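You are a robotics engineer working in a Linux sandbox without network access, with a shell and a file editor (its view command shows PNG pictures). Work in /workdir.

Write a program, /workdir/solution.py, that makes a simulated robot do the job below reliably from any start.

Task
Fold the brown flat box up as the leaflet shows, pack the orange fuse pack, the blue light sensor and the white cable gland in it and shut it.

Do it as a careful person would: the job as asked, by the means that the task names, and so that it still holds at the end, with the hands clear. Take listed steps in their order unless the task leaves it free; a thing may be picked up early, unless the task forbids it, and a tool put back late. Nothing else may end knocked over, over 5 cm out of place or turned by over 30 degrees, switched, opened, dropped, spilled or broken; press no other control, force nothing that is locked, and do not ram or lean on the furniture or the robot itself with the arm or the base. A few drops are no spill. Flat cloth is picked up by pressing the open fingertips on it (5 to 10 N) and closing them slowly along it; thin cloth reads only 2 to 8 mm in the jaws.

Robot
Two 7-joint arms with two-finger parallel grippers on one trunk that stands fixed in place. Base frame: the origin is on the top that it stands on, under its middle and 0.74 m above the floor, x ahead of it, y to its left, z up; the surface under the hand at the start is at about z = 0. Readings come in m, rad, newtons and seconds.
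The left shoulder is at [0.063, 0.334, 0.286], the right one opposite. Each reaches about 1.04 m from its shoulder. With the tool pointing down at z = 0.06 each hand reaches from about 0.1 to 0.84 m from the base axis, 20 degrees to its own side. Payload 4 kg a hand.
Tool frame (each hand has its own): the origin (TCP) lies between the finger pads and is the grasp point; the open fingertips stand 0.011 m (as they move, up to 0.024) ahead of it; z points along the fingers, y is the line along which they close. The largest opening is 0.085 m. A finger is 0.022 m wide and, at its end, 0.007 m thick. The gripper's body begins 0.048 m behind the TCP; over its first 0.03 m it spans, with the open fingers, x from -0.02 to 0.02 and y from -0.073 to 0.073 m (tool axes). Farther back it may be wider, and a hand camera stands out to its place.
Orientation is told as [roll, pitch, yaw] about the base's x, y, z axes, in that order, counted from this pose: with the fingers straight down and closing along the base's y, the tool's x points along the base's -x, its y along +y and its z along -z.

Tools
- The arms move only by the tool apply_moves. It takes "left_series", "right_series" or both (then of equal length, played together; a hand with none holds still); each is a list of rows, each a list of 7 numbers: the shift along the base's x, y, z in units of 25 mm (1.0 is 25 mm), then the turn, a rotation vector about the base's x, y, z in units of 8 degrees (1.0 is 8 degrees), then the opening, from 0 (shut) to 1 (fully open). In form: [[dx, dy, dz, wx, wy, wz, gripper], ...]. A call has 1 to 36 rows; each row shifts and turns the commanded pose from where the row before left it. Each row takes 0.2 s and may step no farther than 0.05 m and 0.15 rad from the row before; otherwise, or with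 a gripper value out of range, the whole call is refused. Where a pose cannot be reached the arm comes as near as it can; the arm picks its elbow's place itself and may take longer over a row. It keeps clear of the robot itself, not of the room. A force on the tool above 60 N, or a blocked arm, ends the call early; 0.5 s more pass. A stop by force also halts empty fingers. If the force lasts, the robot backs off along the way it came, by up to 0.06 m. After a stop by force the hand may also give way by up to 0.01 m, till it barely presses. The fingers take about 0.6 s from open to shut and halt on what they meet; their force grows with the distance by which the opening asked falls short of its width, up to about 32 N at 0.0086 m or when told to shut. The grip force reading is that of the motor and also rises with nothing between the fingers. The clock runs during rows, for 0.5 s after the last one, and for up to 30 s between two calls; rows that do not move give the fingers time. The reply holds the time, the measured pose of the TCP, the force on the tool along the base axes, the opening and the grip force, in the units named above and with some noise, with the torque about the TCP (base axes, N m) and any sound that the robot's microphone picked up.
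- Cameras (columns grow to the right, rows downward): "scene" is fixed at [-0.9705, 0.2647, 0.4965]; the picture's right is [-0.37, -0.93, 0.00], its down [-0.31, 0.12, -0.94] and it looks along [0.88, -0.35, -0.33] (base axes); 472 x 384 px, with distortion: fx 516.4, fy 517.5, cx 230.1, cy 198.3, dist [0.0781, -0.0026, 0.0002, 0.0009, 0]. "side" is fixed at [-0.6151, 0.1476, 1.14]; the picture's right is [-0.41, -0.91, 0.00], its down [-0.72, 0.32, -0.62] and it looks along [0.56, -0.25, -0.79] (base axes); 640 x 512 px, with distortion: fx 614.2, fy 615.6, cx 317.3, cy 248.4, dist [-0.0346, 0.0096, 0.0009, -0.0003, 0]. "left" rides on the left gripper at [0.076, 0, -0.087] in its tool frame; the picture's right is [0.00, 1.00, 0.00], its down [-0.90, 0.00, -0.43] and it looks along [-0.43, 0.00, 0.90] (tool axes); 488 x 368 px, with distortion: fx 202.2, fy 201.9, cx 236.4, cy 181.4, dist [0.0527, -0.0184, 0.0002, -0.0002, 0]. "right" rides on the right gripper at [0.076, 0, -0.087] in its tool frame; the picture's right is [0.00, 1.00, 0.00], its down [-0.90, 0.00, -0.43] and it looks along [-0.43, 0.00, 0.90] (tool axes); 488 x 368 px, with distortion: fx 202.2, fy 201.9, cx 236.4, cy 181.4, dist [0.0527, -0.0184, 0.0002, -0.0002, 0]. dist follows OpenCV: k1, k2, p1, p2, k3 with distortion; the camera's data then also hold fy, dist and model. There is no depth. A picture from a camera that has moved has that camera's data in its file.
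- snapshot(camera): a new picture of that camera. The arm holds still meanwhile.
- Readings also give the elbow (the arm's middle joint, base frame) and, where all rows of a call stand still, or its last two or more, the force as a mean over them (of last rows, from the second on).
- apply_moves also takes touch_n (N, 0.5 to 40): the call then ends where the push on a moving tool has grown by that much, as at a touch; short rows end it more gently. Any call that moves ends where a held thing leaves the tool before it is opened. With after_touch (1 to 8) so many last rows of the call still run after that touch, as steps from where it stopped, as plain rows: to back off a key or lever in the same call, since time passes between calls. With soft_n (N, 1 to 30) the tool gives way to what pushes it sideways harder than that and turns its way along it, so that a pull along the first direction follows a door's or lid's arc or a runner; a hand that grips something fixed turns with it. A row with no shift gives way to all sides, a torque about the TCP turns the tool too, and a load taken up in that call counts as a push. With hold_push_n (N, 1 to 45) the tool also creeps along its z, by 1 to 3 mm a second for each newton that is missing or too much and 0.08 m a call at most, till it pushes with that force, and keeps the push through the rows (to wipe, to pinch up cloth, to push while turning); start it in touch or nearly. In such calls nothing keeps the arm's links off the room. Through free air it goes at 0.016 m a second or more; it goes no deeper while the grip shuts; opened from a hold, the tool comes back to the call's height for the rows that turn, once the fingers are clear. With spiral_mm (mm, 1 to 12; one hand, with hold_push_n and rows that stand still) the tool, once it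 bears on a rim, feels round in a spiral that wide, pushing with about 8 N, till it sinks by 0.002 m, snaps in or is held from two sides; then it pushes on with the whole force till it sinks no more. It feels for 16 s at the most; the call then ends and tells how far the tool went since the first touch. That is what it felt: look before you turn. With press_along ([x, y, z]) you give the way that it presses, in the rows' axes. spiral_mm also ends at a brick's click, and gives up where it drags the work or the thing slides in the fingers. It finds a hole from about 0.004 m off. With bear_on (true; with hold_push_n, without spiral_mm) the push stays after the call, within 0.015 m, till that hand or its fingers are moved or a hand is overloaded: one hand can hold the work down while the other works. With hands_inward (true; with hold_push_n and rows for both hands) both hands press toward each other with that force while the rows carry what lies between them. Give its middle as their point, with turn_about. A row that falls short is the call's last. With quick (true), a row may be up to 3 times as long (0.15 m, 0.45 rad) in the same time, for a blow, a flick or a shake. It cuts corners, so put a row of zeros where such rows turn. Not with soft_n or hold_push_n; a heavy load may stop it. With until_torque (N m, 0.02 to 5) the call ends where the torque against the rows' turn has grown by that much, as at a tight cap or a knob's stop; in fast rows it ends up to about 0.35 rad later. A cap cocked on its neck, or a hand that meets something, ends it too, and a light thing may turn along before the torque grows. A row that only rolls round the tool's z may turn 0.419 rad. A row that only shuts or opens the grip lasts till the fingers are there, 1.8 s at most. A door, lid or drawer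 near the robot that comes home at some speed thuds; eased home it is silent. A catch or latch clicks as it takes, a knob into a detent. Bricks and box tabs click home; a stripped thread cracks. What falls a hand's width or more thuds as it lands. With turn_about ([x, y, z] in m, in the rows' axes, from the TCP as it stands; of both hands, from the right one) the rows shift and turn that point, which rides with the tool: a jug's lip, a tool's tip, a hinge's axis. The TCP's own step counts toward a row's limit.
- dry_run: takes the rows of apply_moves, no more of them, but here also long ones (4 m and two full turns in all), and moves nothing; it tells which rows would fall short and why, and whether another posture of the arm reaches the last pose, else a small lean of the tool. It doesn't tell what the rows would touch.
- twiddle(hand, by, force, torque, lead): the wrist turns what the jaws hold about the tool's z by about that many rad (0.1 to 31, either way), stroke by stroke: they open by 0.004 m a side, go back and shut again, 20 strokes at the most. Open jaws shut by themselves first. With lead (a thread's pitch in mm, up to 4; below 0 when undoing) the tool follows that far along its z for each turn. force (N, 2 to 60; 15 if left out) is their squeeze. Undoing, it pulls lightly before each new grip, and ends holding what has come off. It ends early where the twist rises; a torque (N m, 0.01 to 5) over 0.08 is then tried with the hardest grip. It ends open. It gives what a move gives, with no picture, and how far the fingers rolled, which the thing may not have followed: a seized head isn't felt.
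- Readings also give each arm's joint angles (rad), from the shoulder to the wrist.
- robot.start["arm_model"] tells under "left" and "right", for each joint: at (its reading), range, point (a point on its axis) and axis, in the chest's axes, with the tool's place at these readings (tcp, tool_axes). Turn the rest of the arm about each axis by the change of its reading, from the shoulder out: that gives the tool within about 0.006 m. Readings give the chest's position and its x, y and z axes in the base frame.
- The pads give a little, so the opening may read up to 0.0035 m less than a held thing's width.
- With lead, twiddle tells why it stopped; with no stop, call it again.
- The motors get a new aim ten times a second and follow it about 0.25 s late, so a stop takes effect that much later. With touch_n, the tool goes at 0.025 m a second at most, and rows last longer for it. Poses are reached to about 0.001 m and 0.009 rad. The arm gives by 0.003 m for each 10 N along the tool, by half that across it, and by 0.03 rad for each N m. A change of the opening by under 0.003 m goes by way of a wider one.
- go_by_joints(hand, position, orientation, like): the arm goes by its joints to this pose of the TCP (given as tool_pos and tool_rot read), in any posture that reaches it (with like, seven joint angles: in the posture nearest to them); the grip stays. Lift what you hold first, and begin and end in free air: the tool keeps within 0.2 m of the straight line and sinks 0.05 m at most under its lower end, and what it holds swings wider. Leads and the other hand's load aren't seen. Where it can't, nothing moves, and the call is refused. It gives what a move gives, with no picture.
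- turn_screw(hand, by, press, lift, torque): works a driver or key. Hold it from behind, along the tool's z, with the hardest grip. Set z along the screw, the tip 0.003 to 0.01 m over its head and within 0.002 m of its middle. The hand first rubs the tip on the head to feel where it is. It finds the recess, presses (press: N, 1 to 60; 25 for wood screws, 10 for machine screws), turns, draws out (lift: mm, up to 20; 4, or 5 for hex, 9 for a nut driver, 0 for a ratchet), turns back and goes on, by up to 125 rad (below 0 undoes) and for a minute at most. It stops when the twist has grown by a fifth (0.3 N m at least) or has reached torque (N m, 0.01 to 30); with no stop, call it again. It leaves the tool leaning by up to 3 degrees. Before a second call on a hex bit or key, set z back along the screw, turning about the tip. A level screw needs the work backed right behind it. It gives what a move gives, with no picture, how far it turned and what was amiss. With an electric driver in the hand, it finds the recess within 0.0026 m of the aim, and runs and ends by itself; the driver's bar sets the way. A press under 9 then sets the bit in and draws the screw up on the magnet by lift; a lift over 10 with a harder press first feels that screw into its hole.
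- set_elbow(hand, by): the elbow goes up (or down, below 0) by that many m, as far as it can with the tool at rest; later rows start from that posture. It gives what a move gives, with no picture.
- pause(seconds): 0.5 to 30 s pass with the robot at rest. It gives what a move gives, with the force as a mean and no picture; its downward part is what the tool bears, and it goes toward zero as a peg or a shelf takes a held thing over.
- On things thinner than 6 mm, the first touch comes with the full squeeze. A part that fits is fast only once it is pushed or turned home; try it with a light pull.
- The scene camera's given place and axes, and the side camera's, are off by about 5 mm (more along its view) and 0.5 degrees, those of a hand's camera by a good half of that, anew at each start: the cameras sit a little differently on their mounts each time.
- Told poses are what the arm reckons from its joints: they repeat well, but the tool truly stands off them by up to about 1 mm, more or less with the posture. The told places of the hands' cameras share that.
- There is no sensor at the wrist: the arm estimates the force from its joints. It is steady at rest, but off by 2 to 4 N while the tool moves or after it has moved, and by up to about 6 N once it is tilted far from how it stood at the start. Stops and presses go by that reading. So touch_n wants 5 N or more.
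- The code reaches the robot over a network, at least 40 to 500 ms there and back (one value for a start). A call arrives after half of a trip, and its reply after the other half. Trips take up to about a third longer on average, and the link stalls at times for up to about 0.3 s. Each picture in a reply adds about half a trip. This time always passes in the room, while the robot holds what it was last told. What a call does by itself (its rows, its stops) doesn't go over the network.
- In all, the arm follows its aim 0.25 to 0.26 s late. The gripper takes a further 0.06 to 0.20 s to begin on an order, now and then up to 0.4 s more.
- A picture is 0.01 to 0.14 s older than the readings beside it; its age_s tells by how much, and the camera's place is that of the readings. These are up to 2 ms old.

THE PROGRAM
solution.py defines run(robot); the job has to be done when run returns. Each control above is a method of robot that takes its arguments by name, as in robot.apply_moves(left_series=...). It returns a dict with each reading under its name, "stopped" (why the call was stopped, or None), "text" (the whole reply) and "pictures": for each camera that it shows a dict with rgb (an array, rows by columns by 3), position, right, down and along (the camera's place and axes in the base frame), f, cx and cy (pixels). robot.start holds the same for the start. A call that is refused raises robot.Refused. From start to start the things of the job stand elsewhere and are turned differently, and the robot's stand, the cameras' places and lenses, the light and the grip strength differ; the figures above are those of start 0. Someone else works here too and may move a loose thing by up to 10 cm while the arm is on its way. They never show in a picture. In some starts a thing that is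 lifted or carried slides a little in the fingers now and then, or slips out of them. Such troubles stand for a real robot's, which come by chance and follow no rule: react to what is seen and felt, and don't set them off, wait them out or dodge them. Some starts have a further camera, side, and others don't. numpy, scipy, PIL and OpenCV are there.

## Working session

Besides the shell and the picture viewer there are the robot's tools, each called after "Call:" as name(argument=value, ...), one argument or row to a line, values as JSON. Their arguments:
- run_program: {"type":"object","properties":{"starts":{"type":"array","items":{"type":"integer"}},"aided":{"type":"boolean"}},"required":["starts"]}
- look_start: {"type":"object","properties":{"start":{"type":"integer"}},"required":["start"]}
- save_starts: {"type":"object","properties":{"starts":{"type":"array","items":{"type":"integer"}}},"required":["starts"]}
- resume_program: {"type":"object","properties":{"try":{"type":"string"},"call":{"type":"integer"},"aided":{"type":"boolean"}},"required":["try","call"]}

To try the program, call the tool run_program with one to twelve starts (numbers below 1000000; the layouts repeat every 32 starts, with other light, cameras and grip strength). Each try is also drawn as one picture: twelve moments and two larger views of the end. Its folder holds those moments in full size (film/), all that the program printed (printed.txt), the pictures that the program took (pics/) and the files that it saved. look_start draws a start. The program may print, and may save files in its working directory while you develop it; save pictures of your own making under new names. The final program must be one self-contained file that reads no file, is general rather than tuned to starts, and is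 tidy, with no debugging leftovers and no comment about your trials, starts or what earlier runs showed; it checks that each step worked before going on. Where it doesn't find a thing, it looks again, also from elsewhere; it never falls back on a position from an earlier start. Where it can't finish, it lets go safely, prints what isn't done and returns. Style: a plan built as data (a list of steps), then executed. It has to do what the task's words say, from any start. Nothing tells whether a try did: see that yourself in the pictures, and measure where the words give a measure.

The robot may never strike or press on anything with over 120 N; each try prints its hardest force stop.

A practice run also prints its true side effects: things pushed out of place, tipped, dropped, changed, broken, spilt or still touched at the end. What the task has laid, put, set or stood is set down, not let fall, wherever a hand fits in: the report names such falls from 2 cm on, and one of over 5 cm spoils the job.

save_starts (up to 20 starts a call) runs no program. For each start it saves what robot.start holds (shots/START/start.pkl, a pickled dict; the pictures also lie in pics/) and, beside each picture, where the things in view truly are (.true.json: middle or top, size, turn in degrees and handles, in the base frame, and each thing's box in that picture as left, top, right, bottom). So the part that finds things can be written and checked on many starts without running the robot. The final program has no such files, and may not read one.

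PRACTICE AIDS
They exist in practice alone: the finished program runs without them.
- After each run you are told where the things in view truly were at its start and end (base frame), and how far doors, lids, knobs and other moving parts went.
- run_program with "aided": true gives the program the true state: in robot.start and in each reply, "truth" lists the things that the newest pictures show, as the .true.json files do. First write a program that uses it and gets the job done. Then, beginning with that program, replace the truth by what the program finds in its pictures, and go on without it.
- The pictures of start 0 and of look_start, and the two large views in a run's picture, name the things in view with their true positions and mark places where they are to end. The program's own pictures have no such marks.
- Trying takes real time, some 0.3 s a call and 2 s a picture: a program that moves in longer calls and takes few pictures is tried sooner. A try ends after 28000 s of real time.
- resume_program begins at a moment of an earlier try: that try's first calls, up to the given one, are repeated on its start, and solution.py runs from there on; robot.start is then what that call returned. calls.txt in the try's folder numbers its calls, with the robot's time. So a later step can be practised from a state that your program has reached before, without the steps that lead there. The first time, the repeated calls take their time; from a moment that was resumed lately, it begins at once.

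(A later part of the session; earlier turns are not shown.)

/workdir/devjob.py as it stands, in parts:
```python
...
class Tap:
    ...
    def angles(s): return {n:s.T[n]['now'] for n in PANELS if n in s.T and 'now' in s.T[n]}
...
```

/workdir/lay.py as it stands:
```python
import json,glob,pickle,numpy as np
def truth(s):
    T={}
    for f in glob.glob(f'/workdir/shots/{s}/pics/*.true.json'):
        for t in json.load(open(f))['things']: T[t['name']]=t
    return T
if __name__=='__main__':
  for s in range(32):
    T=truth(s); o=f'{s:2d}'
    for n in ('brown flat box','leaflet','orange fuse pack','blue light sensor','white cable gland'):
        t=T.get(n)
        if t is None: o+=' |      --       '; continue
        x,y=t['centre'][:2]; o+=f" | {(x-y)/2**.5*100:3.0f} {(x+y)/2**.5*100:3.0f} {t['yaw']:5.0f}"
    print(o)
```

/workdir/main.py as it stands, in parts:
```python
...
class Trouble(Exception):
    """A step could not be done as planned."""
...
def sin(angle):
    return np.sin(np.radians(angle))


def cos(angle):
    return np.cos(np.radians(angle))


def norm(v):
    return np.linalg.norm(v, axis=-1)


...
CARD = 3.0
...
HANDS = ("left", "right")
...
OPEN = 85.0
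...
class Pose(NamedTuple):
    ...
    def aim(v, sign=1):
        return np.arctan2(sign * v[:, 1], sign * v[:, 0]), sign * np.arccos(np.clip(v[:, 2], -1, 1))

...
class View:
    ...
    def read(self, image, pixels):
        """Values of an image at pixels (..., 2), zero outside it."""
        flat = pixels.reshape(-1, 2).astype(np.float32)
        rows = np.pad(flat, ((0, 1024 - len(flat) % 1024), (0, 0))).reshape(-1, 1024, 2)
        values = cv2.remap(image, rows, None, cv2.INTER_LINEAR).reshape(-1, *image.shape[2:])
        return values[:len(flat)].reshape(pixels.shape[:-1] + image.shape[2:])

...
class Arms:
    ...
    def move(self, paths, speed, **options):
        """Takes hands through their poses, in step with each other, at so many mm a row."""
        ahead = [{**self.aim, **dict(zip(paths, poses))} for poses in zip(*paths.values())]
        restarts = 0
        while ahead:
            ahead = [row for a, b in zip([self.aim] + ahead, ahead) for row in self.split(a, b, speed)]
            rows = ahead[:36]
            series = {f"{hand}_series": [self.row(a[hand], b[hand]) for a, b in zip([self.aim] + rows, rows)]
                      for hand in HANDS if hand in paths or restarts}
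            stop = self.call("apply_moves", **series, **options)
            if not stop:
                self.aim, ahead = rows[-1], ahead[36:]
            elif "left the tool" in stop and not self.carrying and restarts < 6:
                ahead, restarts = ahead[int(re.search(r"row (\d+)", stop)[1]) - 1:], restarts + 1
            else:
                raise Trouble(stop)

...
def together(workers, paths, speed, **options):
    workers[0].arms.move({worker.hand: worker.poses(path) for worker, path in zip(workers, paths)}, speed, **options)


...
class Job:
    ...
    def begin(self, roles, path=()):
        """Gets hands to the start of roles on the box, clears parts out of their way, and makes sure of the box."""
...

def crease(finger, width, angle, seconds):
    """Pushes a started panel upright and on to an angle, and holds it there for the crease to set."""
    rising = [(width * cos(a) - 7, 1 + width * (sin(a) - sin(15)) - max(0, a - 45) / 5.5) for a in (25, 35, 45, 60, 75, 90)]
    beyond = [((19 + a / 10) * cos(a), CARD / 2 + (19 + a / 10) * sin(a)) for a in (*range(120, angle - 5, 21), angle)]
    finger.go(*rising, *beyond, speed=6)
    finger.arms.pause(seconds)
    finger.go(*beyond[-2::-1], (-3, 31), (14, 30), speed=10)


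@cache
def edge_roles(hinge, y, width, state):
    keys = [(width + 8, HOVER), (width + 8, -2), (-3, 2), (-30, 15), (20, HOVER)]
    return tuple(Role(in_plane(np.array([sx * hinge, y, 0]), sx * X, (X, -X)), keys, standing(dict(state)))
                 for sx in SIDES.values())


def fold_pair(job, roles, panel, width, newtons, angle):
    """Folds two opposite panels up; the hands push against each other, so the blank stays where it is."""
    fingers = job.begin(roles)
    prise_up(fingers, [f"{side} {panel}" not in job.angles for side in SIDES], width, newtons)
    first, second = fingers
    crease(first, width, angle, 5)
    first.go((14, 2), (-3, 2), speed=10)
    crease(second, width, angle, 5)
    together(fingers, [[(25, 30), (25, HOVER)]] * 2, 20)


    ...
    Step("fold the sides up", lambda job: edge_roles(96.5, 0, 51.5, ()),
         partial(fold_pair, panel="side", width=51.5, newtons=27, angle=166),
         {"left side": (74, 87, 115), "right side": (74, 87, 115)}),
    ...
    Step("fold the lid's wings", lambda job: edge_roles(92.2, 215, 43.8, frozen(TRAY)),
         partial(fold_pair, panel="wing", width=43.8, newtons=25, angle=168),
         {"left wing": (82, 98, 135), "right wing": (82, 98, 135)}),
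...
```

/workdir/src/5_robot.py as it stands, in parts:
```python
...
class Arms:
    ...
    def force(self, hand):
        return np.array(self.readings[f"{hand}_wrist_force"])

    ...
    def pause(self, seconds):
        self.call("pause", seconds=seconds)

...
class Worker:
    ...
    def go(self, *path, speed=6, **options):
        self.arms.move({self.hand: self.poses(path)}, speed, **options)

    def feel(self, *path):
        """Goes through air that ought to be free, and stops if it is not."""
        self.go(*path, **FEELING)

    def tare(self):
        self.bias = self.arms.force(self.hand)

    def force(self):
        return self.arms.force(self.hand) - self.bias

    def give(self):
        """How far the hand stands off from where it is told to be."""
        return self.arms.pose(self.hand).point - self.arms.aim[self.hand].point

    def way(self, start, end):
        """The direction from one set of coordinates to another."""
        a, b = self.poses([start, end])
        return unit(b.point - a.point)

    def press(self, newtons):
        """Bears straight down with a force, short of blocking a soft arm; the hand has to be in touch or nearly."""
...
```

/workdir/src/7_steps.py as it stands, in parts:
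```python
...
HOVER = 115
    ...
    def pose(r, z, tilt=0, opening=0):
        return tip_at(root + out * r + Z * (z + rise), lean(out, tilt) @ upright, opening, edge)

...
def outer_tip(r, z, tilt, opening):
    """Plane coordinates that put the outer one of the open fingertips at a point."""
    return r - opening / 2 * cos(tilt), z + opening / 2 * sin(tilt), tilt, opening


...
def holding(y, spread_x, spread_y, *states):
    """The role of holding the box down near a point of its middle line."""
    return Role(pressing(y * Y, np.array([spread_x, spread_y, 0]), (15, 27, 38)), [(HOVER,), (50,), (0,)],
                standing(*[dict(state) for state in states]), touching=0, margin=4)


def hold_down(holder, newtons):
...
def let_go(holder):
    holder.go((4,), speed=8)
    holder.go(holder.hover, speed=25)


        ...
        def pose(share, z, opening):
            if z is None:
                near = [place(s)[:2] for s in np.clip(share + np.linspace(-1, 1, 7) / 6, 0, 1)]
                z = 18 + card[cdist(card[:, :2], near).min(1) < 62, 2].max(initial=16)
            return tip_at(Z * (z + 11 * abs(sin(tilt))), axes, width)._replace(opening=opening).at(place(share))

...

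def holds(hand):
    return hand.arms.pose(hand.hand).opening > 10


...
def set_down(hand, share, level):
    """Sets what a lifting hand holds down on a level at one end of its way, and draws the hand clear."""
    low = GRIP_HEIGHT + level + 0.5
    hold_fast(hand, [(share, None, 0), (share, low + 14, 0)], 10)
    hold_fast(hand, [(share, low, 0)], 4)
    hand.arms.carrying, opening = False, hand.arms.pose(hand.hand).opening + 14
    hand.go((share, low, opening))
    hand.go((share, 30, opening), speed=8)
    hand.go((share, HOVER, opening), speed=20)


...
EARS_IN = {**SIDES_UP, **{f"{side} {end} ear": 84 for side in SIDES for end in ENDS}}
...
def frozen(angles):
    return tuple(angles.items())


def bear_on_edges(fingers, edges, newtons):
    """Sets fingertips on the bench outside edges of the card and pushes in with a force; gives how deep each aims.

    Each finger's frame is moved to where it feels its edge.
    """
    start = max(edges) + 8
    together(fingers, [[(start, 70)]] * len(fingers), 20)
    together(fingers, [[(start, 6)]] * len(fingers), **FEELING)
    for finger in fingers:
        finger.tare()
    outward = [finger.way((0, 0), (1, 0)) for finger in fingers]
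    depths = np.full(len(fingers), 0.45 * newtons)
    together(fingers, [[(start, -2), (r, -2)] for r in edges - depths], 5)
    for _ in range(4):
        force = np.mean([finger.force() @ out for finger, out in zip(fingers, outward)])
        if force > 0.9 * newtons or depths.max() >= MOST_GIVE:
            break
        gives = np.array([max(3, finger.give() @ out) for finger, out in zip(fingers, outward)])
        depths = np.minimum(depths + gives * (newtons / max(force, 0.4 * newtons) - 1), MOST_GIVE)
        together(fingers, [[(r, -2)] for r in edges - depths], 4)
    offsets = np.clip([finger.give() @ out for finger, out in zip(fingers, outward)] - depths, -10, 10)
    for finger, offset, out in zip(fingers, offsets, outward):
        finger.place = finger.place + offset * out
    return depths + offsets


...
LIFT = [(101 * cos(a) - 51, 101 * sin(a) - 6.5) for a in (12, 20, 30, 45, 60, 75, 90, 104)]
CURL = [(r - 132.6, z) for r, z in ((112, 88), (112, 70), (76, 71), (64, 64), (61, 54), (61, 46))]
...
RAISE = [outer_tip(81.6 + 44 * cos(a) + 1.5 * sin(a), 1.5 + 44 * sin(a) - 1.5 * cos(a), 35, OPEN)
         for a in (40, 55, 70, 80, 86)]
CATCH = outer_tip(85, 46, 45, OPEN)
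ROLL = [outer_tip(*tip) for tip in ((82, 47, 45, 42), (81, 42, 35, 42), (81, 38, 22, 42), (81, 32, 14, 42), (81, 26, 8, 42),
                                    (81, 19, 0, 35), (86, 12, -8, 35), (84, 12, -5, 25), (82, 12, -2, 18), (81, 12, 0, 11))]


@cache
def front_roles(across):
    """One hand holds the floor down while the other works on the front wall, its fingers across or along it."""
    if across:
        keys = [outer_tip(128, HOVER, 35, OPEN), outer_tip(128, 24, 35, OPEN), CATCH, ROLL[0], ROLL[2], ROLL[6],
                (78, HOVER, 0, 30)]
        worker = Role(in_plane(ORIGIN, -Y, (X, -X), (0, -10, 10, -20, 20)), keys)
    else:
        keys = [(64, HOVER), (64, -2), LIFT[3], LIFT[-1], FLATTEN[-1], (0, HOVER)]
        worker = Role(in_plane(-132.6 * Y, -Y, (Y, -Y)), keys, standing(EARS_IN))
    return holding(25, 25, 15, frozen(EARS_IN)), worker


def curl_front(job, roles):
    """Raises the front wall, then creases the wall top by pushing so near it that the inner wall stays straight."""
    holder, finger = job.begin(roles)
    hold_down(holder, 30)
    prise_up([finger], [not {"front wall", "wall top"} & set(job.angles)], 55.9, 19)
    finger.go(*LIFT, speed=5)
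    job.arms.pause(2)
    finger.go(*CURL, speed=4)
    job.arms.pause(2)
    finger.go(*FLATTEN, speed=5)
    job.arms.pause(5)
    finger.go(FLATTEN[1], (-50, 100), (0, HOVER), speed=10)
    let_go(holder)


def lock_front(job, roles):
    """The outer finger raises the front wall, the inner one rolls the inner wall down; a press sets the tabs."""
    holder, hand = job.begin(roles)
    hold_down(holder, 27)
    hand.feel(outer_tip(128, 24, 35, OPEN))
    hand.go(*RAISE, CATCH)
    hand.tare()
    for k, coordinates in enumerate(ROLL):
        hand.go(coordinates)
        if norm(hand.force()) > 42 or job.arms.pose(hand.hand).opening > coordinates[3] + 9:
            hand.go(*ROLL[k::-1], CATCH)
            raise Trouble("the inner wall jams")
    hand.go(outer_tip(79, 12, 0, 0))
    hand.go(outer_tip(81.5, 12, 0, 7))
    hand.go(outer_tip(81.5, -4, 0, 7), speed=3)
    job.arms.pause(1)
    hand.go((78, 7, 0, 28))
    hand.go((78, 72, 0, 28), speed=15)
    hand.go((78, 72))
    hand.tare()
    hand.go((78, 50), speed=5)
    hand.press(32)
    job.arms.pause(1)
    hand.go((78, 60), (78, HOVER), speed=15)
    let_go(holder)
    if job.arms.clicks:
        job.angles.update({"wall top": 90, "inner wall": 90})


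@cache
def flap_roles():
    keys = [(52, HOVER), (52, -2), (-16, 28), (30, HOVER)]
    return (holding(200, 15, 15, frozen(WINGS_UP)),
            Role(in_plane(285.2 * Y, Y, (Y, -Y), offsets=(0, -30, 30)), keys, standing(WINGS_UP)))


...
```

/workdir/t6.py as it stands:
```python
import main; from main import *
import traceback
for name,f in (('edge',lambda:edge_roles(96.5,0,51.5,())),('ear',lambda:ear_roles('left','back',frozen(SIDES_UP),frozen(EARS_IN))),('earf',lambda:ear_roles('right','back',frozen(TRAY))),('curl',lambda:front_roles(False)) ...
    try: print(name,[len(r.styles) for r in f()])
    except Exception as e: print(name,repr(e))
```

```bash
cd /workdir && python3 - <<'E'
import re
p='src/7_steps.py'; s=open(p).read()
s=s.replace('''ROLL = [outer_tip(*tip) for tip in ((82, 47, 45, 42), (81, 42, 35, 42), (81, 38, 22, 42), (81, 32, 14, 42), (81, 26, 8, 42),
                                    (81, 19, 0, 35), (86, 12, -8, 35), (84, 12, -5, 25), (82, 12, -2, 18), (81, 12, 0, 11))]
''','''ROLL = [outer_tip(*tip) for tip in ((82, 47, 45, 42), (81, 42, 35, 42), (81, 38, 22, 42), (81, 32, 14, 42),
                                    (81, 26, 8, 42), (81, 19, 0, 35), (86, 12, -8, 35))]
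WRING = [outer_tip(*tip) for tip in ((87, 10, -10, 18), (84, 10, -10, 0), (83, 10, -5, 0), (80, 10, 2, 0))]
CURLING = [frozen({**EARS_IN, "front wall": 92, "wall top": angle}) for angle in (20, 45, 70, 95, 120)]
''')
s=s.replace("return holding(25, 25, 15, frozen(EARS_IN)), worker","return holding(28, 25, 15, *CURLING), worker")
s=s.replace('''    finger.go(*CURL, speed=4)
    job.arms.pause(2)
''','''    finger.tare()
    finger.go(*CURL[:-1], speed=4)
    if norm(finger.force()) > 22:
        finger.go(*CURL[-3::-1], LIFT[-1], speed=10)
        raise Trouble("the wall top does not fold")
    finger.go(CURL[-1], speed=4)
    job.arms.pause(2)
''')
old=s[s.index("def lock_front"):s.index("@cache\ndef flap_roles")]
new='''def roll_in(hand):
    """Rolls the inner wall down; its tabs bind on the floor until a turn of the shut hand lifts them along."""
    for k, coordinates in enumerate(ROLL):
        hand.go(coordinates)
        if norm(hand.force()) > 42 or hand.opening() > coordinates[3] + 9:
            break
    else:
        for _ in range(4):
            for coordinates in WRING:
                hand.go(coordinates)
            if hand.opening() < 13:
                return
            hand.go(outer_tip(86, 10, -8, hand.opening() + 8))
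    hand.go(*ROLL[k::-1], CATCH)
    raise Trouble("the inner wall jams")


def lock_front(job, roles):
    """The outer finger raises the front wall, the inner one rolls the inner wall down; a press sets the tabs."""
    holder, hand = job.begin(roles)
    hold_down(holder, 27)
    hand.feel(outer_tip(128, 24, 35, OPEN))
    hand.go(*RAISE, CATCH)
    hand.tare()
    roll_in(hand)
    hand.go((78, 12, 0, 0))
    outward = hand.way((0, 0), (1, 0))
    hand.place = hand.place + outward * (hand.give() @ outward)
    hand.go((78, 12, 0, 7))
    hand.go((78, -4, 0, 7), speed=3)
    job.arms.pause(1)
    hand.go((78, 7, 0, 28))
    hand.go((78, 72, 0, 28), speed=15)
    hand.go((78, 72))
    hand.tare()
    hand.go((78, 50), speed=5)
    hand.press(32)
    job.arms.pause(1)
    hand.go((78, 60), (78, HOVER), speed=15)
    let_go(holder)
    if job.arms.clicks:
        job.angles.update({"wall top": 90, "inner wall": 90})


'''
s=s.replace(old,new)
s=s.replace('''def holds(hand):
    return hand.arms.pose(hand.hand).opening > 10
''','''def holds(hand):
    return hand.opening() > 10
''').replace("False, hand.arms.pose(hand.hand).opening + 14","False, hand.opening() + 14")
open(p,'w').write(s)
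p='src/5_robot.py'; s=open(p).read()
s=s.replace('''    def tare(self):''','''    def opening(self):
        return self.arms.pose(self.hand).opening

    def tare(self):''')
open(p,'w').write(s)
E
./build && python3 t6.py; for s in 4 19; do echo START $s; ./seg 063_start$s 9 300 190 | cut -c1-190 | head -42; done
```

```text
edge [10, 10]
ear [100, 10]
earf [72, 10]
curl [39, 10]
lock [39, 10]
START 4
== 9 fold the lid's wings call 233 t494 wall 800
 bring ease 1.00 box [479 -74 78] [('r', 36, 0.52, 'z', [0.26, 0.0, -0.97], 'x', [-1.0, -0.0, -0.3])]
 #234 t505 go_by l[ 85.5 -33 147.4] w0 F[0 0 0]
 #235 t508 go_by r[-118.2 -221.9 117.9] w0 F[0 1 1]
 #236 t510 r[-118.5 -220.3 124.3] w64 F[-0 1 1]
 part white cable gland err [3.1 0 0.8] doubt 4.8
 #238 t512 r[-118.1 -219.2 74.9] w46 F[2 1 2]
 #239 t515 r[-118.8 -220.1 9.7] w46 F[-0 0 -0]
 #240 t516 r[-118.2 -220.6 7 ] w23 F[-1 0 -1]
 #241 t521 r[-356.5 -362.9 36.7] w23 F[1 1 1]
 #242 t523 r[-357.2 -363.4 21 ] w23 F[1 1 0]
 #243 t524 r[-356.7 -363.6 7.2] w23 F[1 1 1]
 #244 t525 r[-356.7 -363.3 8.4] w36 F[0 2 1]
 #245 t527 r[-356.7 -363.2 34.1] w36 F[-0 2 0]
 #246 t529 r[-356.8 -362.8 118.3] w36 F[ 1 1 -0]
 bring ease 1.00 box [479 -74 78] [('r', 6, 0.11, 'z', [0.23, 0.21, -0.95], 'x', [-0.0, 1.0, 0.2])]
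 #247 t530 r[-356.8 -362.9 118 ] w36 F[0 0 0]
 #248 t531 go_by l[ 83.9 -71.1 237.1] w0 F[-0 0 -2]
 #249 t535 go_by r[-122.6 2.1 115.4] w36 F[0 1 1]
 fit True n146 sh0.94 d0.7 moved [-0.4 -2.7 -0.5] err [-2 -0.9 -0.7]
 #251 t536 r[-124.9 2.4 115.2] w36 F[1 1 1]
 #252 t538 r[-113.9 2.7 70.8] w36 F[2 1 0]
 #253 t540 r[-103.5 3.4 24.3] w36 F[ 0 -0 -1]
 #254 t542 r[-98 2.8 23.2] w3 F[ 0 -0 0] lw=2 Y=-398 tilt=12
 #255 t547 r[-98.5 1.3 23.3] w3 F[ 3 4 -0] X=555 Y=-460
 #256 t548 r[-95.4 1.8 23.8] w28 F[ 3 3 -0] Y=-463 tilt=0
 #257 t551 r[-116.9 1.3 114.5] w28 F[2 2 1]
 fit True n131 sh0.90 d0.9 moved [-2.5 -9.3 -0.5] err [-1.5 -0.1 -0.2]
 bring ease 1.00 box [719 64 77] [('r', 6, 0.11, 'z', [0.0, 0.21, -0.98], 'x', [-1.0, 0.0, 0.0]), ('l', 3, 0.22, 'z', [0.0, -0.42, -0.91], 'x', [1.0, 0.0, 0.0])]
 #259 t552 r[-116.5 1.5 113.6] w0 F[2 2 2]
 #260 t558 go_by r[-154.8 217.1 116.5] w0 F[1 0 0]
 #261 t560 go_by l[155.5 216 117.1] w0 F[2 1 0]
 fit True n195 sh0.78 d0.6 moved [2.8 1.2 0.6] err [1.3 1 0.4]
 #264 t562 l[155 215 117.3] w0 F[ 2 -0 1] r[-155.1 212.8 116.6] w0 F[ 2 0 -1]
 #265 t563 l[154.8 215.2 72.7] w0 F[1 1 2] r[-155.4 213.4 71.7] w0 F[ 0 3 -1]
 #266 t566 l[154.8 214.9 9 ] w0 F[ 0 -0 0] r[-155.3 212.7 7.7] w0 F[ 0 1 -2]
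 #267 t568 l[146.1 215.5 1.5] w0 F[16 3 6] r[-145.3 213.5 0.6] w0 F[-15 1 1] X=557
 #268 t569 l[146.7 215.6 1.5] w0 F[24 5 9] r[-145 214.1 1.1] w0 F[-23 -0 0]
 #269 t572 l[137.5 217 24.3] w0 F[26 4 10] r[-137.1 213.4 27.9] w0 F[-19 1 11] lw=41 rw=33 X=560
 #270 t575 pause (lF[24 4 11]) (rF[-19 1 12]) rw=37
 #271 t577 l[153.4 215 33.1] w0 F[ 1 0 -1] r[-154.3 212.6 31.2] w0 F[2 1 1] lw=20 rw=17 X=555 Y=-461
 #272 t579 l[143.1 215.6 2.2] w0 F[8 0 1] r[-144.5 213 4 ] w0 F[-9 1 2] lw=22 rw=14 X=557
START 19
== 9 fold the lid's wings call 290 t594 wall 1009
 bring ease 1.00 box [569 -31 55] [('r', 25, 0.03, 'z', [0.0, 0.0, -1.0], 'x', [-1.0, 0.0, 0.0])]
 #291 t615 go_by l[ 98.1 -29.3 243.7] w0 F[-1 -1 -2]
 #292 t618 go_by r[ 1.9 -76.5 115.2] w0 F[-2 -0 -1]
 #293 t620 r[ 0.6 -76.5 116.3] w36 F[-2 -0 -1]
 fit True n116 sh0.94 d1.2 moved [-1.8 -2 0.1] err [-1.8 -0.3 -0 ]
 #295 t621 r[ -1.3 -76.2 116.2] w36 F[-3 -1 -2]
 #296 t622 r[ -1.5 -76.2 70.7] w36 F[-1 -0 2]
 #297 t624 r[ -1.6 -75.9 22.9] w36 F[-1 1 1]
 #298 t626 r[ -1.3 -78.2 21.7] w10 F[0 0 1] X=378
 #299 t629 r[ -0.5 -78.9 21.9] w10 F[-1 0 2] X=498 Y=-485 yaw=25
 #300 t630 r[ -1.4 -78.7 22.5] w28 F[-1 0 2]
 #301 t632 r[ -1.4 -79 115.9] w28 F[-2 -0 -3]
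 fit True n100 sh0.90 d1.3 moved [-2 2.1 0.1] err [-2.9 0.7 0.1]
 bring ease 0.85 box [693 8 25] [('l', 4, 0.18, 'z', [0.0, -0.42, -0.91], 'x', [1.0, 0.0, 0.0]), ('r', 4, 0.25, 'z', [0.0, 0.42, -0.91], 'x', [1.0, 0.0, 0.0])]
 #303 t634 r[ -1.5 -78.7 115.2] w0 F[-2 -0 -1]
 #304 t637 go_by l[-157.3 217 117.6] w0 F[ 0 -1 -0]
 #305 t645 go_by r[152.7 217.2 117.7] w0 F[-1 -0 -2]
 fit True n134 sh0.84 d0.6 moved [3.5 0.2 0.2] err [0.6 0.9 0.3]
 #308 t646 l[-155 215.2 117.6] w0 F[-0 -1 -1] r[155 216.1 117.8] w0 F[-1 1 0]
 #309 t647 l[-154.6 214.5 72.4] w0 F[0 0 0] r[154.4 216.7 72.4] w0 F[-1 -1 0]
 #310 t650 l[-155.3 214.8 8.9] w0 F[ 0 0 -0] r[154.8 216.6 9 ] w0 F[-0 0 -0]
 #311 t652 l[-144.6 216.3 1.7] w0 F[-12 0 0] r[146.9 215.4 3.3] w0 F[11 1 0] X=495 Y=-487
 #312 t654 l[-147.3 214.4 3 ] w0 F[-23 1 1] r[143.3 217.6 6 ] w0 F[21 1 -0] lw=2 rw=6
 #313 t654 l[-146.8 214.1 3.1] w0 F[-26 1 1] r[143.6 216.5 6.3] w0 F[23 1 2]
 #314 t657 l[-127.9 216.2 34.6] w0 F[-15 4 12] r[133.2 215.7 32.2] w0 F[15 0 10] lw=52 rw=46 X=497
 #315 t660 pause (lF[-15 5 12]) (rF[15 0 9]) lw=54
 #316 t662 l[-157.3 213.1 33.2] w0 F[ 0 -1 -1] r[148.3 220.3 33.2] w0 F[-2 -1 -0] lw=26 rw=22
 #317 t664 l[-139.6 216.4 6.4] w0 F[-4 -1 0] r[142.5 218.6 6 ] w0 F[ 5 -1 0] lw=31 rw=26 Y=-489
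 #318 t668 l[-65.7 215.1 13.9] w0 F[-2 0 2] lw=166 X=494
 #319 t674 pause lw=167
 #320 t676 l[-74 217.5 34.6] w0 F[ 2 -0 3] lw=132 rw=23 X=476 Y=-492 yaw=30
 #321 t678 l[-59.1 217.8 8.9] w0 F[-0 -1 6] lw=172 X=479
 #322 t682 r[106.1 203.2 12.3] w0 F[1 1 0] rw=18
 #323 t688 pause 
 #324 t690 r[155.5 198.9 32.9] w0 F[ 0 -1 -0]
 #325 t692 l[-75.1 217.3 118.4] w0 F[-0 -0 -0] r[173.6 188.6 118.3] w0 F[-0 1 -1] lw=104 X=472 Y=-489 yaw=32
 hinges {'lw': (142, 103.6), 'rw': (22, 17.9)} lead 267
 hinges {'lw': (142, 103.6), 'rw': (20, 17.9)} lead 267
 fit True n140 sh0.74 d0.7 moved [-26.6 -3.9 7.4] err [1 1 0.7]
 bring ease 1.00 box [680 -11 33] [('r', 13, 0.02, 'z', [0.0, 0.0, -1.0], 'x', [0.9, 0.5, 0.0])]
 #328 t696 go_by l[-145.8 276.1 156.4] w0 F[ 3 -2 -0]
```

```bash
cd /workdir && ./seg 063_start4 9 300 190 | cut -c1-170 | sed -n 43,75p; for s in 1 5; do echo START $s; grep -n -B14 -A12 "fingers are empty" runs/063_start$s/log.txt | grep -v snaps | cut -c1-190 | sed 's/  */ /g' | head -30; done
```

```text
 #273 t584 r[-61.5 216.1 11.2] w0 F[-1 1 2] lw=169 Y=-463
 #274 t589 pause 
 #275 t592 r[-73 216.2 32.6] w0 F[2 0 3] lw=135 rw=16 X=545 Y=-480 yaw=83
 #276 t594 r[-58.6 217 8.4] w0 F[-3 0 12] lw=172 X=548 Y=-473 yaw=85
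 #277 t598 l[108.3 196.5 11.7] w0 F[0 0 2] (rF[-2 0 12])
 #278 t604 pause (rF[-2 1 12])
 #279 t607 l[156.7 190.4 33.2] w0 F[1 0 0] (rF[-2 1 12])
 #280 t609 l[179 176.7 118.5] w0 F[ 1 -1 1] r[-70.2 218.1 117.2] w0 F[ 2 1 -1] lw=104 X=541 Y=-478 yaw=87
 hinges {'lw': (101, 103.6), 'rw': (18, 15.7)} lead 1288
 hinges {'lw': (101, 103.6), 'rw': (18, 15.7)} lead 1297
 fit True n252 sh0.92 d0.5 moved [-14.3 -14.7 9.5] err [ 1 1.3 -0.1]
 bring ease 1.00 box [720 46 87] [('r', 85, 0.01, 'z', [0.0, 0.0, -1.0], 'x', [-0.0, -1.0, 0.0])]
 #283 t612 go_by l[201.8 230.9 71.9] w0 F[ 3 -1 1]
 #284 t614 go_by r[ 78.4 190.2 239 ] w0 F[ 1 0 -0]
 hinges {'lw': (101, 103.6), 'rw': (18, 15.7)} lead 1330
 hinges {'lw': (101, 103.6), 'rw': (16, 15.7)} lead 431
 fit True n378 sh0.92 d0.4 moved [-0 -0.3 -0 ] err [ 1 0.9 -0.1]
 check False
>> fold the lid's wings: not yet as it should be
 bring ease 1.00 box [721 46 87] [('r', 25, 0.02, 'z', [0.0, 0.0, -1.0], 'x', [-1.0, 0.0, 0.0])]
 #286 t624 go_by l[277.8 146.5 94.3] w0 F[2 1 0]
 #287 t626 go_by r[ 0.1 -78.9 115 ] w0 F[ 2 2 -0]
 #288 t628 r[ 1.3 -78.6 116.3] w36 F[1 1 0]
 fit True n99 sh0.73 d1.3 moved [-1.5 -1.6 -0.1] err [-0.5 -0.7 -0.2]
 #290 t629 r[ -1.3 -77.3 115.9] w36 F[2 1 0]
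 #291 t631 r[ -1.9 -77.5 70.5] w36 F[2 1 1]
 #292 t633 r[ -1 -77.2 23.1] w36 F[ 1 1 -0]
 #293 t635 r[ -0.8 -78.3 22 ] w10 F[ 2 1 -0]
 #294 t637 r[ -0.7 -78.1 21.9] w10 F[1 1 1] X=570 yaw=77
 #295 t638 r[ 0.2 -77.8 22.6] w28 F[1 0 1]
 #296 t640 r[ -0.4 -78.2 116.1] w28 F[1 1 1]
 fit True n82 sh0.73 d1.5 moved [-0.7 -0.5 0.3] err [-0.2 -0.1 0.1]
 bring ease 0.93 box [742 64 77] [('r', 5, 0.02, 'z', [0.0, 0.0, -1.0], 'x', [-1.0, 0.0, 0.0]), ('l', 3, 0.21, 'z', [0.0, -0.42, -0.91], 'x', [1.0, 0.0, 0.0])]
START 1
427- hinges {'bw': (33, 37.1)} lead 1116
428- hinges {'bw': (33, 37.1)} lead 1116
429- fit True n107 sh0.91 d1.0 moved [-0.6 -1.2 -0.4] err [-0.6 -1.9 0.3]
430- check True
431-== 12 pack the orange fuse pack call 326 t649 wall 1139
432- bring ease 1.00 box [726. -82. -4.] [('r', 45, 0.58, 'z', [0.21, -0.15, -0.97], 'x', [0.8, -0.6, 0.3])]
433- #327 t655 go_by r[ 128. -201.1 116.8] w28 F[-0. -0. -1.]
434- #328 t656 apply r[ 125.5 -199. 128.2] w82 F[-0. -1. -1.]
436- part orange fuse pack err [-1.5 0.1 -0.9] doubt 2.4
437- #330 t657 apply r[ 124.5 -198.1 77. ] w64 F[ 1. -1. -1.]
438- #331 t661 apply r[ 124.1 -200.2 19. ] w65 F[-4. -0. 7.]
439- #332 t662 apply r[ 129.7 -200.4 19.1] w0 F[ 0. 0. 16.]
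440:>> moving the orange fuse pack: the fingers are empty
441- #333 t665 apply r[ 126. -198.8 124.5] w0 F[ 0. -2. -2.]
442- bring ease 1.00 box [726. -82. -4.] [('r', 84, 0.22, 'z', [0.0, 0.0, -1.0], 'x', [-0.0, -1.0, 0.0])]
443- #334 t669 go_by r[ -29.1 -185. 268.4] w0 F[ 1. -1. 0.]
445- part orange fuse pack err [0.9 0.4 0.8] doubt 3.2
446- bring ease 1.00 box [726. -82. -4.] [('r', 33, 0.34, 'z', [0.0, 0.0, -1.0], 'x', [0.8, -0.6, 0.0])]
447- #336 t672 go_by r[ 94.6 -200.3 113.9] w0 F[ 0. 1. -0.]
448- #337 t674 apply r[ 94.2 -200.6 125.7] w82 F[-1. -1. -1.]
450- part orange fuse pack err [-2.4 1.4 0. ] doubt 3.0
451- #339 t675 apply r[ 90.6 -200.2 75.2] w64 F[-1. 0. 0.]
452- #340 t678 apply r[ 90.8 -199.7 8.9] w64 F[-1. -0. -0.]
START 5
25- part orange fuse pack err [0.1 1.2 0.3] doubt 5.6
26- part blue light sensor err [3.5 5. 4.6] doubt 5.4
27- part white cable gland err [-0.6 -2.2 3.6] doubt 9.8
28- survey err [-0.4 0.7 -0.3] mounts {'scene': array([-1.8, 1.6, -1.8, 0.1, 0.3, -0.1]), 'right': array([ 0.1, 1.4, -2.6, 0.1, -0. , 0.1]), 'left': array([ 1.4, -1.8, -3.9, -0.2, -0
29-== 0 fold the sides up call 18 t49 wall 77
30- bring ease 1.00 box [-103. 117. 8.] [('l', 30, 0.36, 'z', [0.0, 0.0, -1.0], 'x', [-0.9, -0.5, 0.0])]
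31- #19 t58 go_by r[-82.7 20.1 357. ] w0 F[ 1. -0. -1.]
32- #20 t65 go_by l[ 132.9 -237.6 113.3] w0 F[ 1. 1. -1.]
33- #21 t67 apply l[ 133. -237.7 125.1] w82 F[ 1. 1. -0.]
35- part orange fuse pack err [0.7 1.7 0.1] doubt 3.0
36- #23 t69 apply l[ 134. -237.1 74.6] w64 F[ 1. 1. -0.]
37- #24 t73 apply l[ 133.5 -237.3 8.6] w64 F[ 1. 0. -1.]
38- #25 t74 apply l[ 133.6 -237.4 2.5] w0 F[ 2. -0. -1.]
39:>> moving the orange fuse pack: the fingers are empty
40- #26 t78 apply l[ 134.4 -236.9 125.1] w0 F[ 1. 0. -2.]
41- bring ease 1.00 box [-103. 117. 8.] [('l', 67, 0.01, 'z', [0.0, 0.0, -1.0], 'x', [-0.9, -0.5, 0.0])]
42- #27 t81 go_by l[ 154.5 -228.6 269.1] w0 F[ 1. 1. -1.]
44- part orange fuse pack err [-0.8 1.1 -0.1] doubt 3.7
45- bring ease 1.00 box [-103. 117. 8.] [('l', 30, 0.32, 'z', [0.0, 0.0, -1.0], 'x', [-0.8, -0.6, 0.0])]
46- #29 t85 go_by l[ 205.4 -175.1 113.4] w0 F[ 1. -0. 1.]
47- #30 t86 apply l[ 205.4 -175.4 125.5] w81 F[ 1. 0. -0.]
49- part orange fuse pack err [ 0.9 1.5 -0.3] doubt 2.9
50- #32 t89 apply l[ 207.7 -175. 74.9] w64 F[ 0. 1. -1.]
51- #33 t92 apply l[ 207.6 -174.9 8.9] w64 F[1. 1. 1.]
```

```bash
cd /workdir && for s in 1 2 16 8 5 22 4 13 19; do echo START $s; ./seg 063_start$s 9 300 190 | grep -E -A2 "(lw|rw)=1[67][0-9]" | grep -v -E "pause|^--" | cut -c1-150 | head -5; done; echo SIDES;  for s in 1 2 16 8 5 22 4 13 19 21; do echo START $s; ./seg 063_start$s 0 300 190 | grep -E -A2 "(ls|rs)=1[3-7][0-9]" | grep -v -E "pause|^--" | cut -c1-150 | head -4; done
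```

```text
START 1
 #272 t540 l[-65.7 213.4 14.4] w0 F[-3 -1 0] lw=165 X=433
 #274 t548 l[-109.1 213.8 33 ] w0 F[-0 -0 -0] lw=98 rw=24 X=429
 #275 t550 l[-103.4 213.8 5 ] w0 F[-7 -0 0] rw=27 X=434
 #276 t554 r[ 63.1 214 13.6] w0 F[2 0 3] rw=166
 #278 t562 r[ 73.8 215.6 33.9] w0 F[-3 -0 1] rw=134 X=453 Y=-567 yaw=-4
START 2
 #364 t750 r[-63.2 217.7 13 ] w0 F[-4 1 3] lw=167 X=424 Y=-501
 #366 t758 r[-109.3 218.5 32.7] w0 F[-0 1 0] lw=98 X=422 Y=-503
 #368 t764 l[ 62.8 216.6 12.3] w0 F[ 2 -2 2] rw=168 X=430 Y=-497
 #370 t773 l[ 82.6 216.1 32.6] w0 F[ 3 -0 2] lw=98 rw=127 X=441 Y=-483 yaw=36
START 16
 #259 t544 r[-71.5 217.6 11.9] w0 F[-3 3 4] lw=165 rw=37 X=484 Y=-565
 #261 t552 r[-114.8 219.7 31.7] w0 F[ 1 2 -1] lw=97 rw=35 yaw=59
 #263 t558 l[ 61.3 218.5 13.6] w0 F[ 3 -2 4] rw=166 X=486
 #265 t566 l[111.2 216.8 33.3] w0 F[ 0 -2 2] rw=98
START 8
 #368 t762 r[-64.7 214.8 12.7] w0 F[-0 -2 3] lw=168 X=183
 #370 t770 r[-86.9 215.1 32.7] w0 F[ 2 -1 1] lw=123 X=195 Y=91 yaw=-169
 #372 t776 l[ 63.4 215.3 10.2] w0 F[ 2 -0 3] rw=170 X=177
 #374 t784 l[108.3 217.4 30.6] w0 F[-1 -2 -0] lw=99 rw=100
START 5
 #513 t1247 l[-65.2 213.7 11.3] w0 F[-1 -0 2] lw=167 X=279
 #515 t1256 l[-109.3 213.8 31.3] w0 F[ 1 1 -1] lw=100 rw=22 X=275
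 #516 t1258 l[-105.1 214.2 3.3] w0 F[-6 1 -1] rw=25 X=282
 #517 t1263 r[ 61.9 215.6 10.6] w0 F[3 1 3] rw=169 X=285 Y=-311
 #519 t1271 r[ 71.6 216 31.4] w0 F[-2 -1 2] rw=138 X=298 Y=-298 yaw=12
START 22
 #349 t746 l[-61.1 216.1 12.5] w0 F[-1 -2 4] lw=168 Y=155
 #351 t754 l[-86.2 217.9 33.2] w0 F[1 1 1] lw=120 X=110 Y=163 yaw=-97
 #353 t760 r[ 62 217.7 10.8] w0 F[ 1 -0 2] rw=168 Y=148
 #355 t769 r[109 219.7 30.7] w0 F[-2 1 -0] lw=99 rw=99
START 4
 #273 t584 r[-61.5 216.1 11.2] w0 F[-1 1 2] lw=169 Y=-463
 #275 t592 r[-73 216.2 32.6] w0 F[2 0 3] lw=135 rw=16 X=545 Y=-480 yaw=83
 #276 t594 r[-58.6 217 8.4] w0 F[-3 0 12] lw=172 X=548 Y=-473 yaw=85
 #277 t598 l[108.3 196.5 11.7] w0 F[0 0 2] (rF[-2 0 12])
 #305 t658 r[-62.9 216.3 9.9] w0 F[-1 1 1] lw=169
START 13
 #299 t677 l[-64.2 212.6 13.9] w0 F[-2 -1 5] lw=166 X=503
 #301 t685 l[-107.2 212.6 32.9] w0 F[-1 -0 4] lw=99 rw=23
 #302 t687 l[-102.6 212.8 4.9] w0 F[-6 -1 2] rw=25 X=504
 #303 t692 r[ 62.6 216.9 13.1] w0 F[1 1 5] rw=168 X=506 yaw=22
 #305 t700 r[ 70.5 219.6 33.9] w0 F[-2 -1 3] rw=135 X=519 Y=-472 yaw=16
START 19
 #318 t668 l[-65.7 215.1 13.9] w0 F[-2 0 2] lw=166 X=494
 #320 t676 l[-74 217.5 34.6] w0 F[ 2 -0 3] lw=132 rw=23 X=476 Y=-492 yaw=30
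 #321 t678 l[-59.1 217.8 8.9] w0 F[-0 -1 6] lw=172 X=479
 #322 t682 r[106.1 203.2 12.3] w0 F[1 1 0] rw=18
 #337 t716 r[-65.4 215.4 12.7] w0 F[-1 1 1] lw=168
SIDES
START 1
 #70 t149 r[-85.5 1.1 20.6] w0 F[-14 4 21] ls=140 lfe=-5 lbe=-5 rs=42 X=320 Y=-457 yaw=44
 #72 t157 r[-120.2 1.9 31.4] w0 F[-2 1 -1] ls=85 lfe=-9 lbe=-9 rs=34 X=313 Y=-463
 #73 t158 r[-108.8 -0.4 3.6] w0 F[-6 2 -1] ls=95 X=316 Y=-460
 #74 t163 l[79.9 -3.1 25.9] w0 F[12 5 12] (rF[-10 -1 -1]) rs=140 rfe=-5 rbe=-5 Y=-463 yaw=42
START 2
 #29 t79 r[-81.2 -1.6 23.1] w0 F[-20 -1 31] ls=142 lfe=-8 lbe=-8
 #31 t87 r[-115.2 -0.6 33 ] w0 F[-0 2 1] ls=87 lfe=-17 lbe=-17 X=298 Y=-372
 #32 t88 r[-108.6 -0.4 4.7] w0 F[-9 -1 2] ls=96 X=304 Y=-367
 #33 t94 l[81.7 -2.6 24.3] w0 F[13 4 15] (rF[-12 -1 1]) rs=140 rfe=-6 rbe=-6 Y=-369
START 16
 #29 t79 (lF[ 7 -0 5]) r[-81 0.1 23.3] w0 F[-17 6 25] ls=142 lfe=-8 lbe=-8 X=361
 #31 t87 r[-115 1.8 31.9] w0 F[ 2 1 -0] ls=88 lfe=-17 lbe=-18 X=357 Y=-434
 #32 t89 (lF[ 7 -1 4]) r[-108.7 1.3 3.3] w0 F[-7 1 -0] ls=95 X=361 Y=-428
 #33 t94 l[79.2 -1.6 26.1] w0 F[15 3 17] (rF[-10 1 -0]) rs=141 rfe=-7 rbe=-7 Y=-431
START 8
 #76 t172 r[-83.1 0.7 22.5] w0 F[-15 3 31] ls=142 lfe=-8 lbe=-8
 #78 t179 r[-115.4 -0.5 29.9] w0 F[1 1 0] ls=88 lfe=-19 lbe=-19 X=199
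 #79 t181 r[-109.1 -0.7 2.6] w0 F[-7 0 0] ls=95 rs=20 X=193
 #80 t186 l[81.2 -2 23.4] w0 F[16 -6 23] rs=142 rfe=-7 rbe=-7
START 5
 #142 t352 l[-80.3 0.2 23.5] w0 F[-15 5 23] ls=142 lfe=-8 lbe=-8 X=6
 #144 t360 l[-115.3 1.3 30.2] w0 F[ 0 2 -0] ls=88 lfe=-17 lbe=-18 X=4
 #145 t362 l[-109 1.2 2.5] w0 F[-11 2 -1] (rF[ 8 -1 0]) ls=95 X=8
 #146 t368 (lF[-8 1 -1]) r[79.4 0.6 23.9] w0 F[22 -1 32] rs=143 rfe=-9 rbe=-9
START 22
 #55 t126 r[-80.1 0 23.5] w0 F[-15 1 27] ls=142 lfe=-8 lbe=-8
 #57 t134 r[-113.9 -0.6 31.1] w0 F[-0 -2 -0] ls=88 lfe=-17 lbe=-17 X=216
 #58 t136 r[-108.7 -1.1 3.6] w0 F[-8 -2 -1] ls=95 X=209
 #59 t140 l[81.8 -1.2 22.4] w0 F[15 -7 25] (rF[-9 -1 -0]) rs=142 rfe=-7 rbe=-7 Y=-152
START 4
 #30 t75 (lF[9 1 2]) r[-78.3 -0.1 24.7] w0 F[-19 1 28] ls=143 lfe=-9 lbe=-9 Y=-400
 #32 t83 r[-111.7 0.1 32.3] w0 F[ 1 1 -0] ls=89 lfe=-22 lbe=-23 rs=14 X=287 Y=-405
 #33 t85 (lF[10 2 2]) r[-108.5 1 4.6] w0 F[-10 1 -1] ls=97 X=290 Y=-397
 #34 t90 l[79 -2.3 24.4] w0 F[21 4 20] (rF[-12 1 -1]) ls=101 rs=142 rfe=-8 rbe=-8 Y=-399
START 13
 #85 t188 r[-81.6 -1.1 23.6] w0 F[-19 -1 27] ls=142 lfe=-8 lbe=-8
 #87 t196 r[-114.8 -1 33.3] w0 F[-1 1 -0] ls=88 lfe=-18 lbe=-18 X=349 Y=-343
 #88 t198 r[-108.6 -0.2 5.1] w0 F[-8 -1 -1] ls=96 X=355 Y=-338
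 #89 t203 l[81.7 -4.2 24.6] w0 F[13 3 16] rs=141 rfe=-6 rbe=-6
START 19
 #75 t164 r[-82.5 -1.5 22.9] w0 F[-18 -0 27] ls=142 lfe=-7 lbe=-7
 #77 t172 r[-117.3 -0.9 33.3] w0 F[ 0 0 -1] ls=87 lfe=-16 lbe=-16 X=282 Y=-402
 #78 t174 r[-108.5 -0.9 4.7] w0 F[-8 0 -0] ls=97 X=286 Y=-398
 #79 t178 l[81.3 -0.4 24.4] w0 F[12 2 14] (rF[-11 -0 1]) rs=141 rfe=-6 rbe=-6 Y=-401
START 21
 #67 t136 r[-80.7 1.6 23.4] w0 F[-14 4 25] ls=142 lfe=-7 lbe=-7
 #69 t143 r[-114.4 1.1 31.1] w0 F[ 1 0 -0] ls=86 lfe=-14 lbe=-14 X=284
 #70 t145 r[-108.4 2.1 3.9] w0 F[-8 -1 1] ls=95 X=278
 #71 t150 l[82.4 -0.2 21.6] w0 F[17 -6 25] (rF[-8 1 1]) rs=142 rfe=-7 rbe=-7 yaw=-180
```

```bash
cd /workdir && python3 - <<'E'
p='src/7_steps.py'; s=open(p).read()
old=s[s.index("def roll_in"):s.index("def lock_front")]
new='''def roll_in(hand):
    """Rolls the inner wall down; its tabs bind on the floor until a turn of the shut hand lifts them along."""
    for r, z, tilt, opening in ROLL:
        hand.go((r, z, tilt, opening))
        if norm(hand.force()) > 42 or hand.opening() > opening + 9:
            break
    else:
        for _ in range(4):
            for coordinates in WRING:
                hand.go(coordinates)
            if hand.opening() < 13:
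                return
            hand.go(outer_tip(86, 10, -8, hand.opening() + 8))
    wider = (OPEN - opening) / 2
    hand.go((r + wider * cos(tilt), z - wider * sin(tilt), tilt, OPEN))
    raise Trouble("the inner wall jams")


'''
s=s.replace(old,new)
old=s[s.index("def crease("):s.index("@cache\ndef edge_roles")]
new='''def crease(finger, width, angle, seconds, radius=32):
    """Pushes a started panel on to an angle, waits for the crease to set, and lets it back along an arc."""
    rising = [(width * cos(a) - 7, 1 + width * (sin(a) - sin(15)) - max(0, a - 45) / 5.5)
              for a in (25, 35, 45, 60, 75, 90)]
    beyond = [((19 + a / 10) * cos(a), CARD / 2 + (19 + a / 10) * sin(a)) for a in (*range(120, angle - 5, 21), angle)]
    back = [(radius * cos(a), CARD / 2 + radius * sin(a)) for a in (*range(angle - 24, 100, -22), 95)]
    finger.go(*rising, *beyond, speed=6)
    finger.arms.pause(seconds)
    finger.go(*back, (14, radius), speed=10)


'''
s=s.replace(old,new)
s=s.replace("def fold_pair(job, roles, panel, width, newtons, angle):","def fold_pair(job, roles, panel, width, newtons, angle, radius):")
s=s.replace("crease(first, width, angle, 5)","crease(first, width, angle, 5, radius)").replace("crease(second, width, angle, 5)","crease(second, width, angle, 5, radius)")
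s=s.replace("together(fingers, [[(25, 30), (25, HOVER)]] * 2, 20)","together(fingers, [[(25, radius), (25, HOVER)]] * 2, 20)")
open(p,'w').write(s)
p='src/8_plan.py'; s=open(p).read()
s=s.replace("newtons=27, angle=166)","newtons=27, angle=166, radius=31)").replace("newtons=25, angle=168)","newtons=25, angle=168, radius=44)")
open(p,'w').write(s)
p='src/5_robot.py'; s=open(p).read()
s=s.replace('''[1]) - 1:], restarts + 1
''','''[1]) - 1:], restarts + 1
                self.aim = {hand: self.aim[hand]._replace(opening=ahead[0][hand].opening) for hand in HANDS}
''')
open(p,'w').write(s)
E
./build; awk 'length>120{print FILENAME": "FNR": "length}' src/*.py; python3 -m pyflakes main.py 2>&1 | head; (time python3 fake.py 21 5) 2>&1 | tail -8
```

```text
src/3_vision.py: 329: 121
src/3_vision.py: 365: 123
src/3_vision.py: 382: 121
src/3_vision.py: 392: 122
src/6_job.py: 334: 122
src/6_job.py: 350: 122
src/7_steps.py: 427: 124
src/7_steps.py: 431: 123
src/7_steps.py: 480: 122
src/7_steps.py: 498: 126
src/8_plan.py: 29: 124
src/8_plan.py: 42: 122
python3.13: No module named pyflakes
21 OK {'park': 1, 'slide': 4, 'ease': np.float64(0.34)} {'joint': 21, 'room': 24, 'arms': 9} t=797 cpu=54
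5 OK {'park': 7, 'slide': 5, 'ease': np.float64(0.09)} {'joint': 5, 'room': 13, 'arms': 0} t=1036 cpu=48

real	1m43.237s
user	1m36.032s
sys	0m6.030s
```

```bash
cd /workdir && for f in 3_vision:329 3_vision:365 3_vision:382 3_vision:392 6_job:334 6_job:350 7_steps:427 7_steps:431 7_steps:480 7_steps:498 8_plan:29 8_plan:42; do sed -n "${f#*:}p" src/${f%:*}.py; done
```

```text
            sights.append((origin, rays, *behind, view.read(view.card, pixels) > 0, view.read(view.shade, pixels), step))
    return (blue > 1.25 * ground) & (np.abs(view.warmth - 0.03) < 0.2), np.log(blue) - np.minimum(view.warmth + 0.2, 0) * 9
        if np.percentile(strength[blob], 65) < np.percentile(strength[ring], 80) + 0.28 or view.robot[blob].mean() > 0.4:
        if whole and (excess > -slack - [0, max(0, 0.8 * width - height)]).all() and (excess < smear.max() + slack).all():
        card = np.vstack([card_points(angles)[::9], *[PANELS[n].corners @ R.T + t for n, (R, t) in fold(angles).items()]])
        cramped = np.maximum(220 - self.room.to_posts(places * [1, 1, 0] + 80 * Z), 0) + np.maximum(100 - places[:, 0], 0)
            return Pose(hinge + R @ (grip.point - hinge) - Y * draw * min(1, angle / 40) + Z * lift, R @ grip.axes, opening)
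    styles = [tipping(style, draw) for style in in_plane(-78 * Y, -Y, (X, -X), SWAYS + (-35, 35)) for draw in (0, 75, 150)]
                                                              (100, 172), (108, 168), (116, 163), (124, 157), (132, 151))]
    rear.go(span(far, far + (4, -3)), span(far, far + (57, -40)), span(near, near + (62, -42)), span(near, (84, 38)), speed=8)
    *[Step(f"turn the {side} {end} ear in", lambda job, key=(side, end): ear_roles(*key, frozen(SIDES_UP), frozen(EARS_IN)),
    *[Step(f"pack the {name}", partial(packing_roles, name=name), partial(pack, name=name), part=name) for name in PARTS],
```

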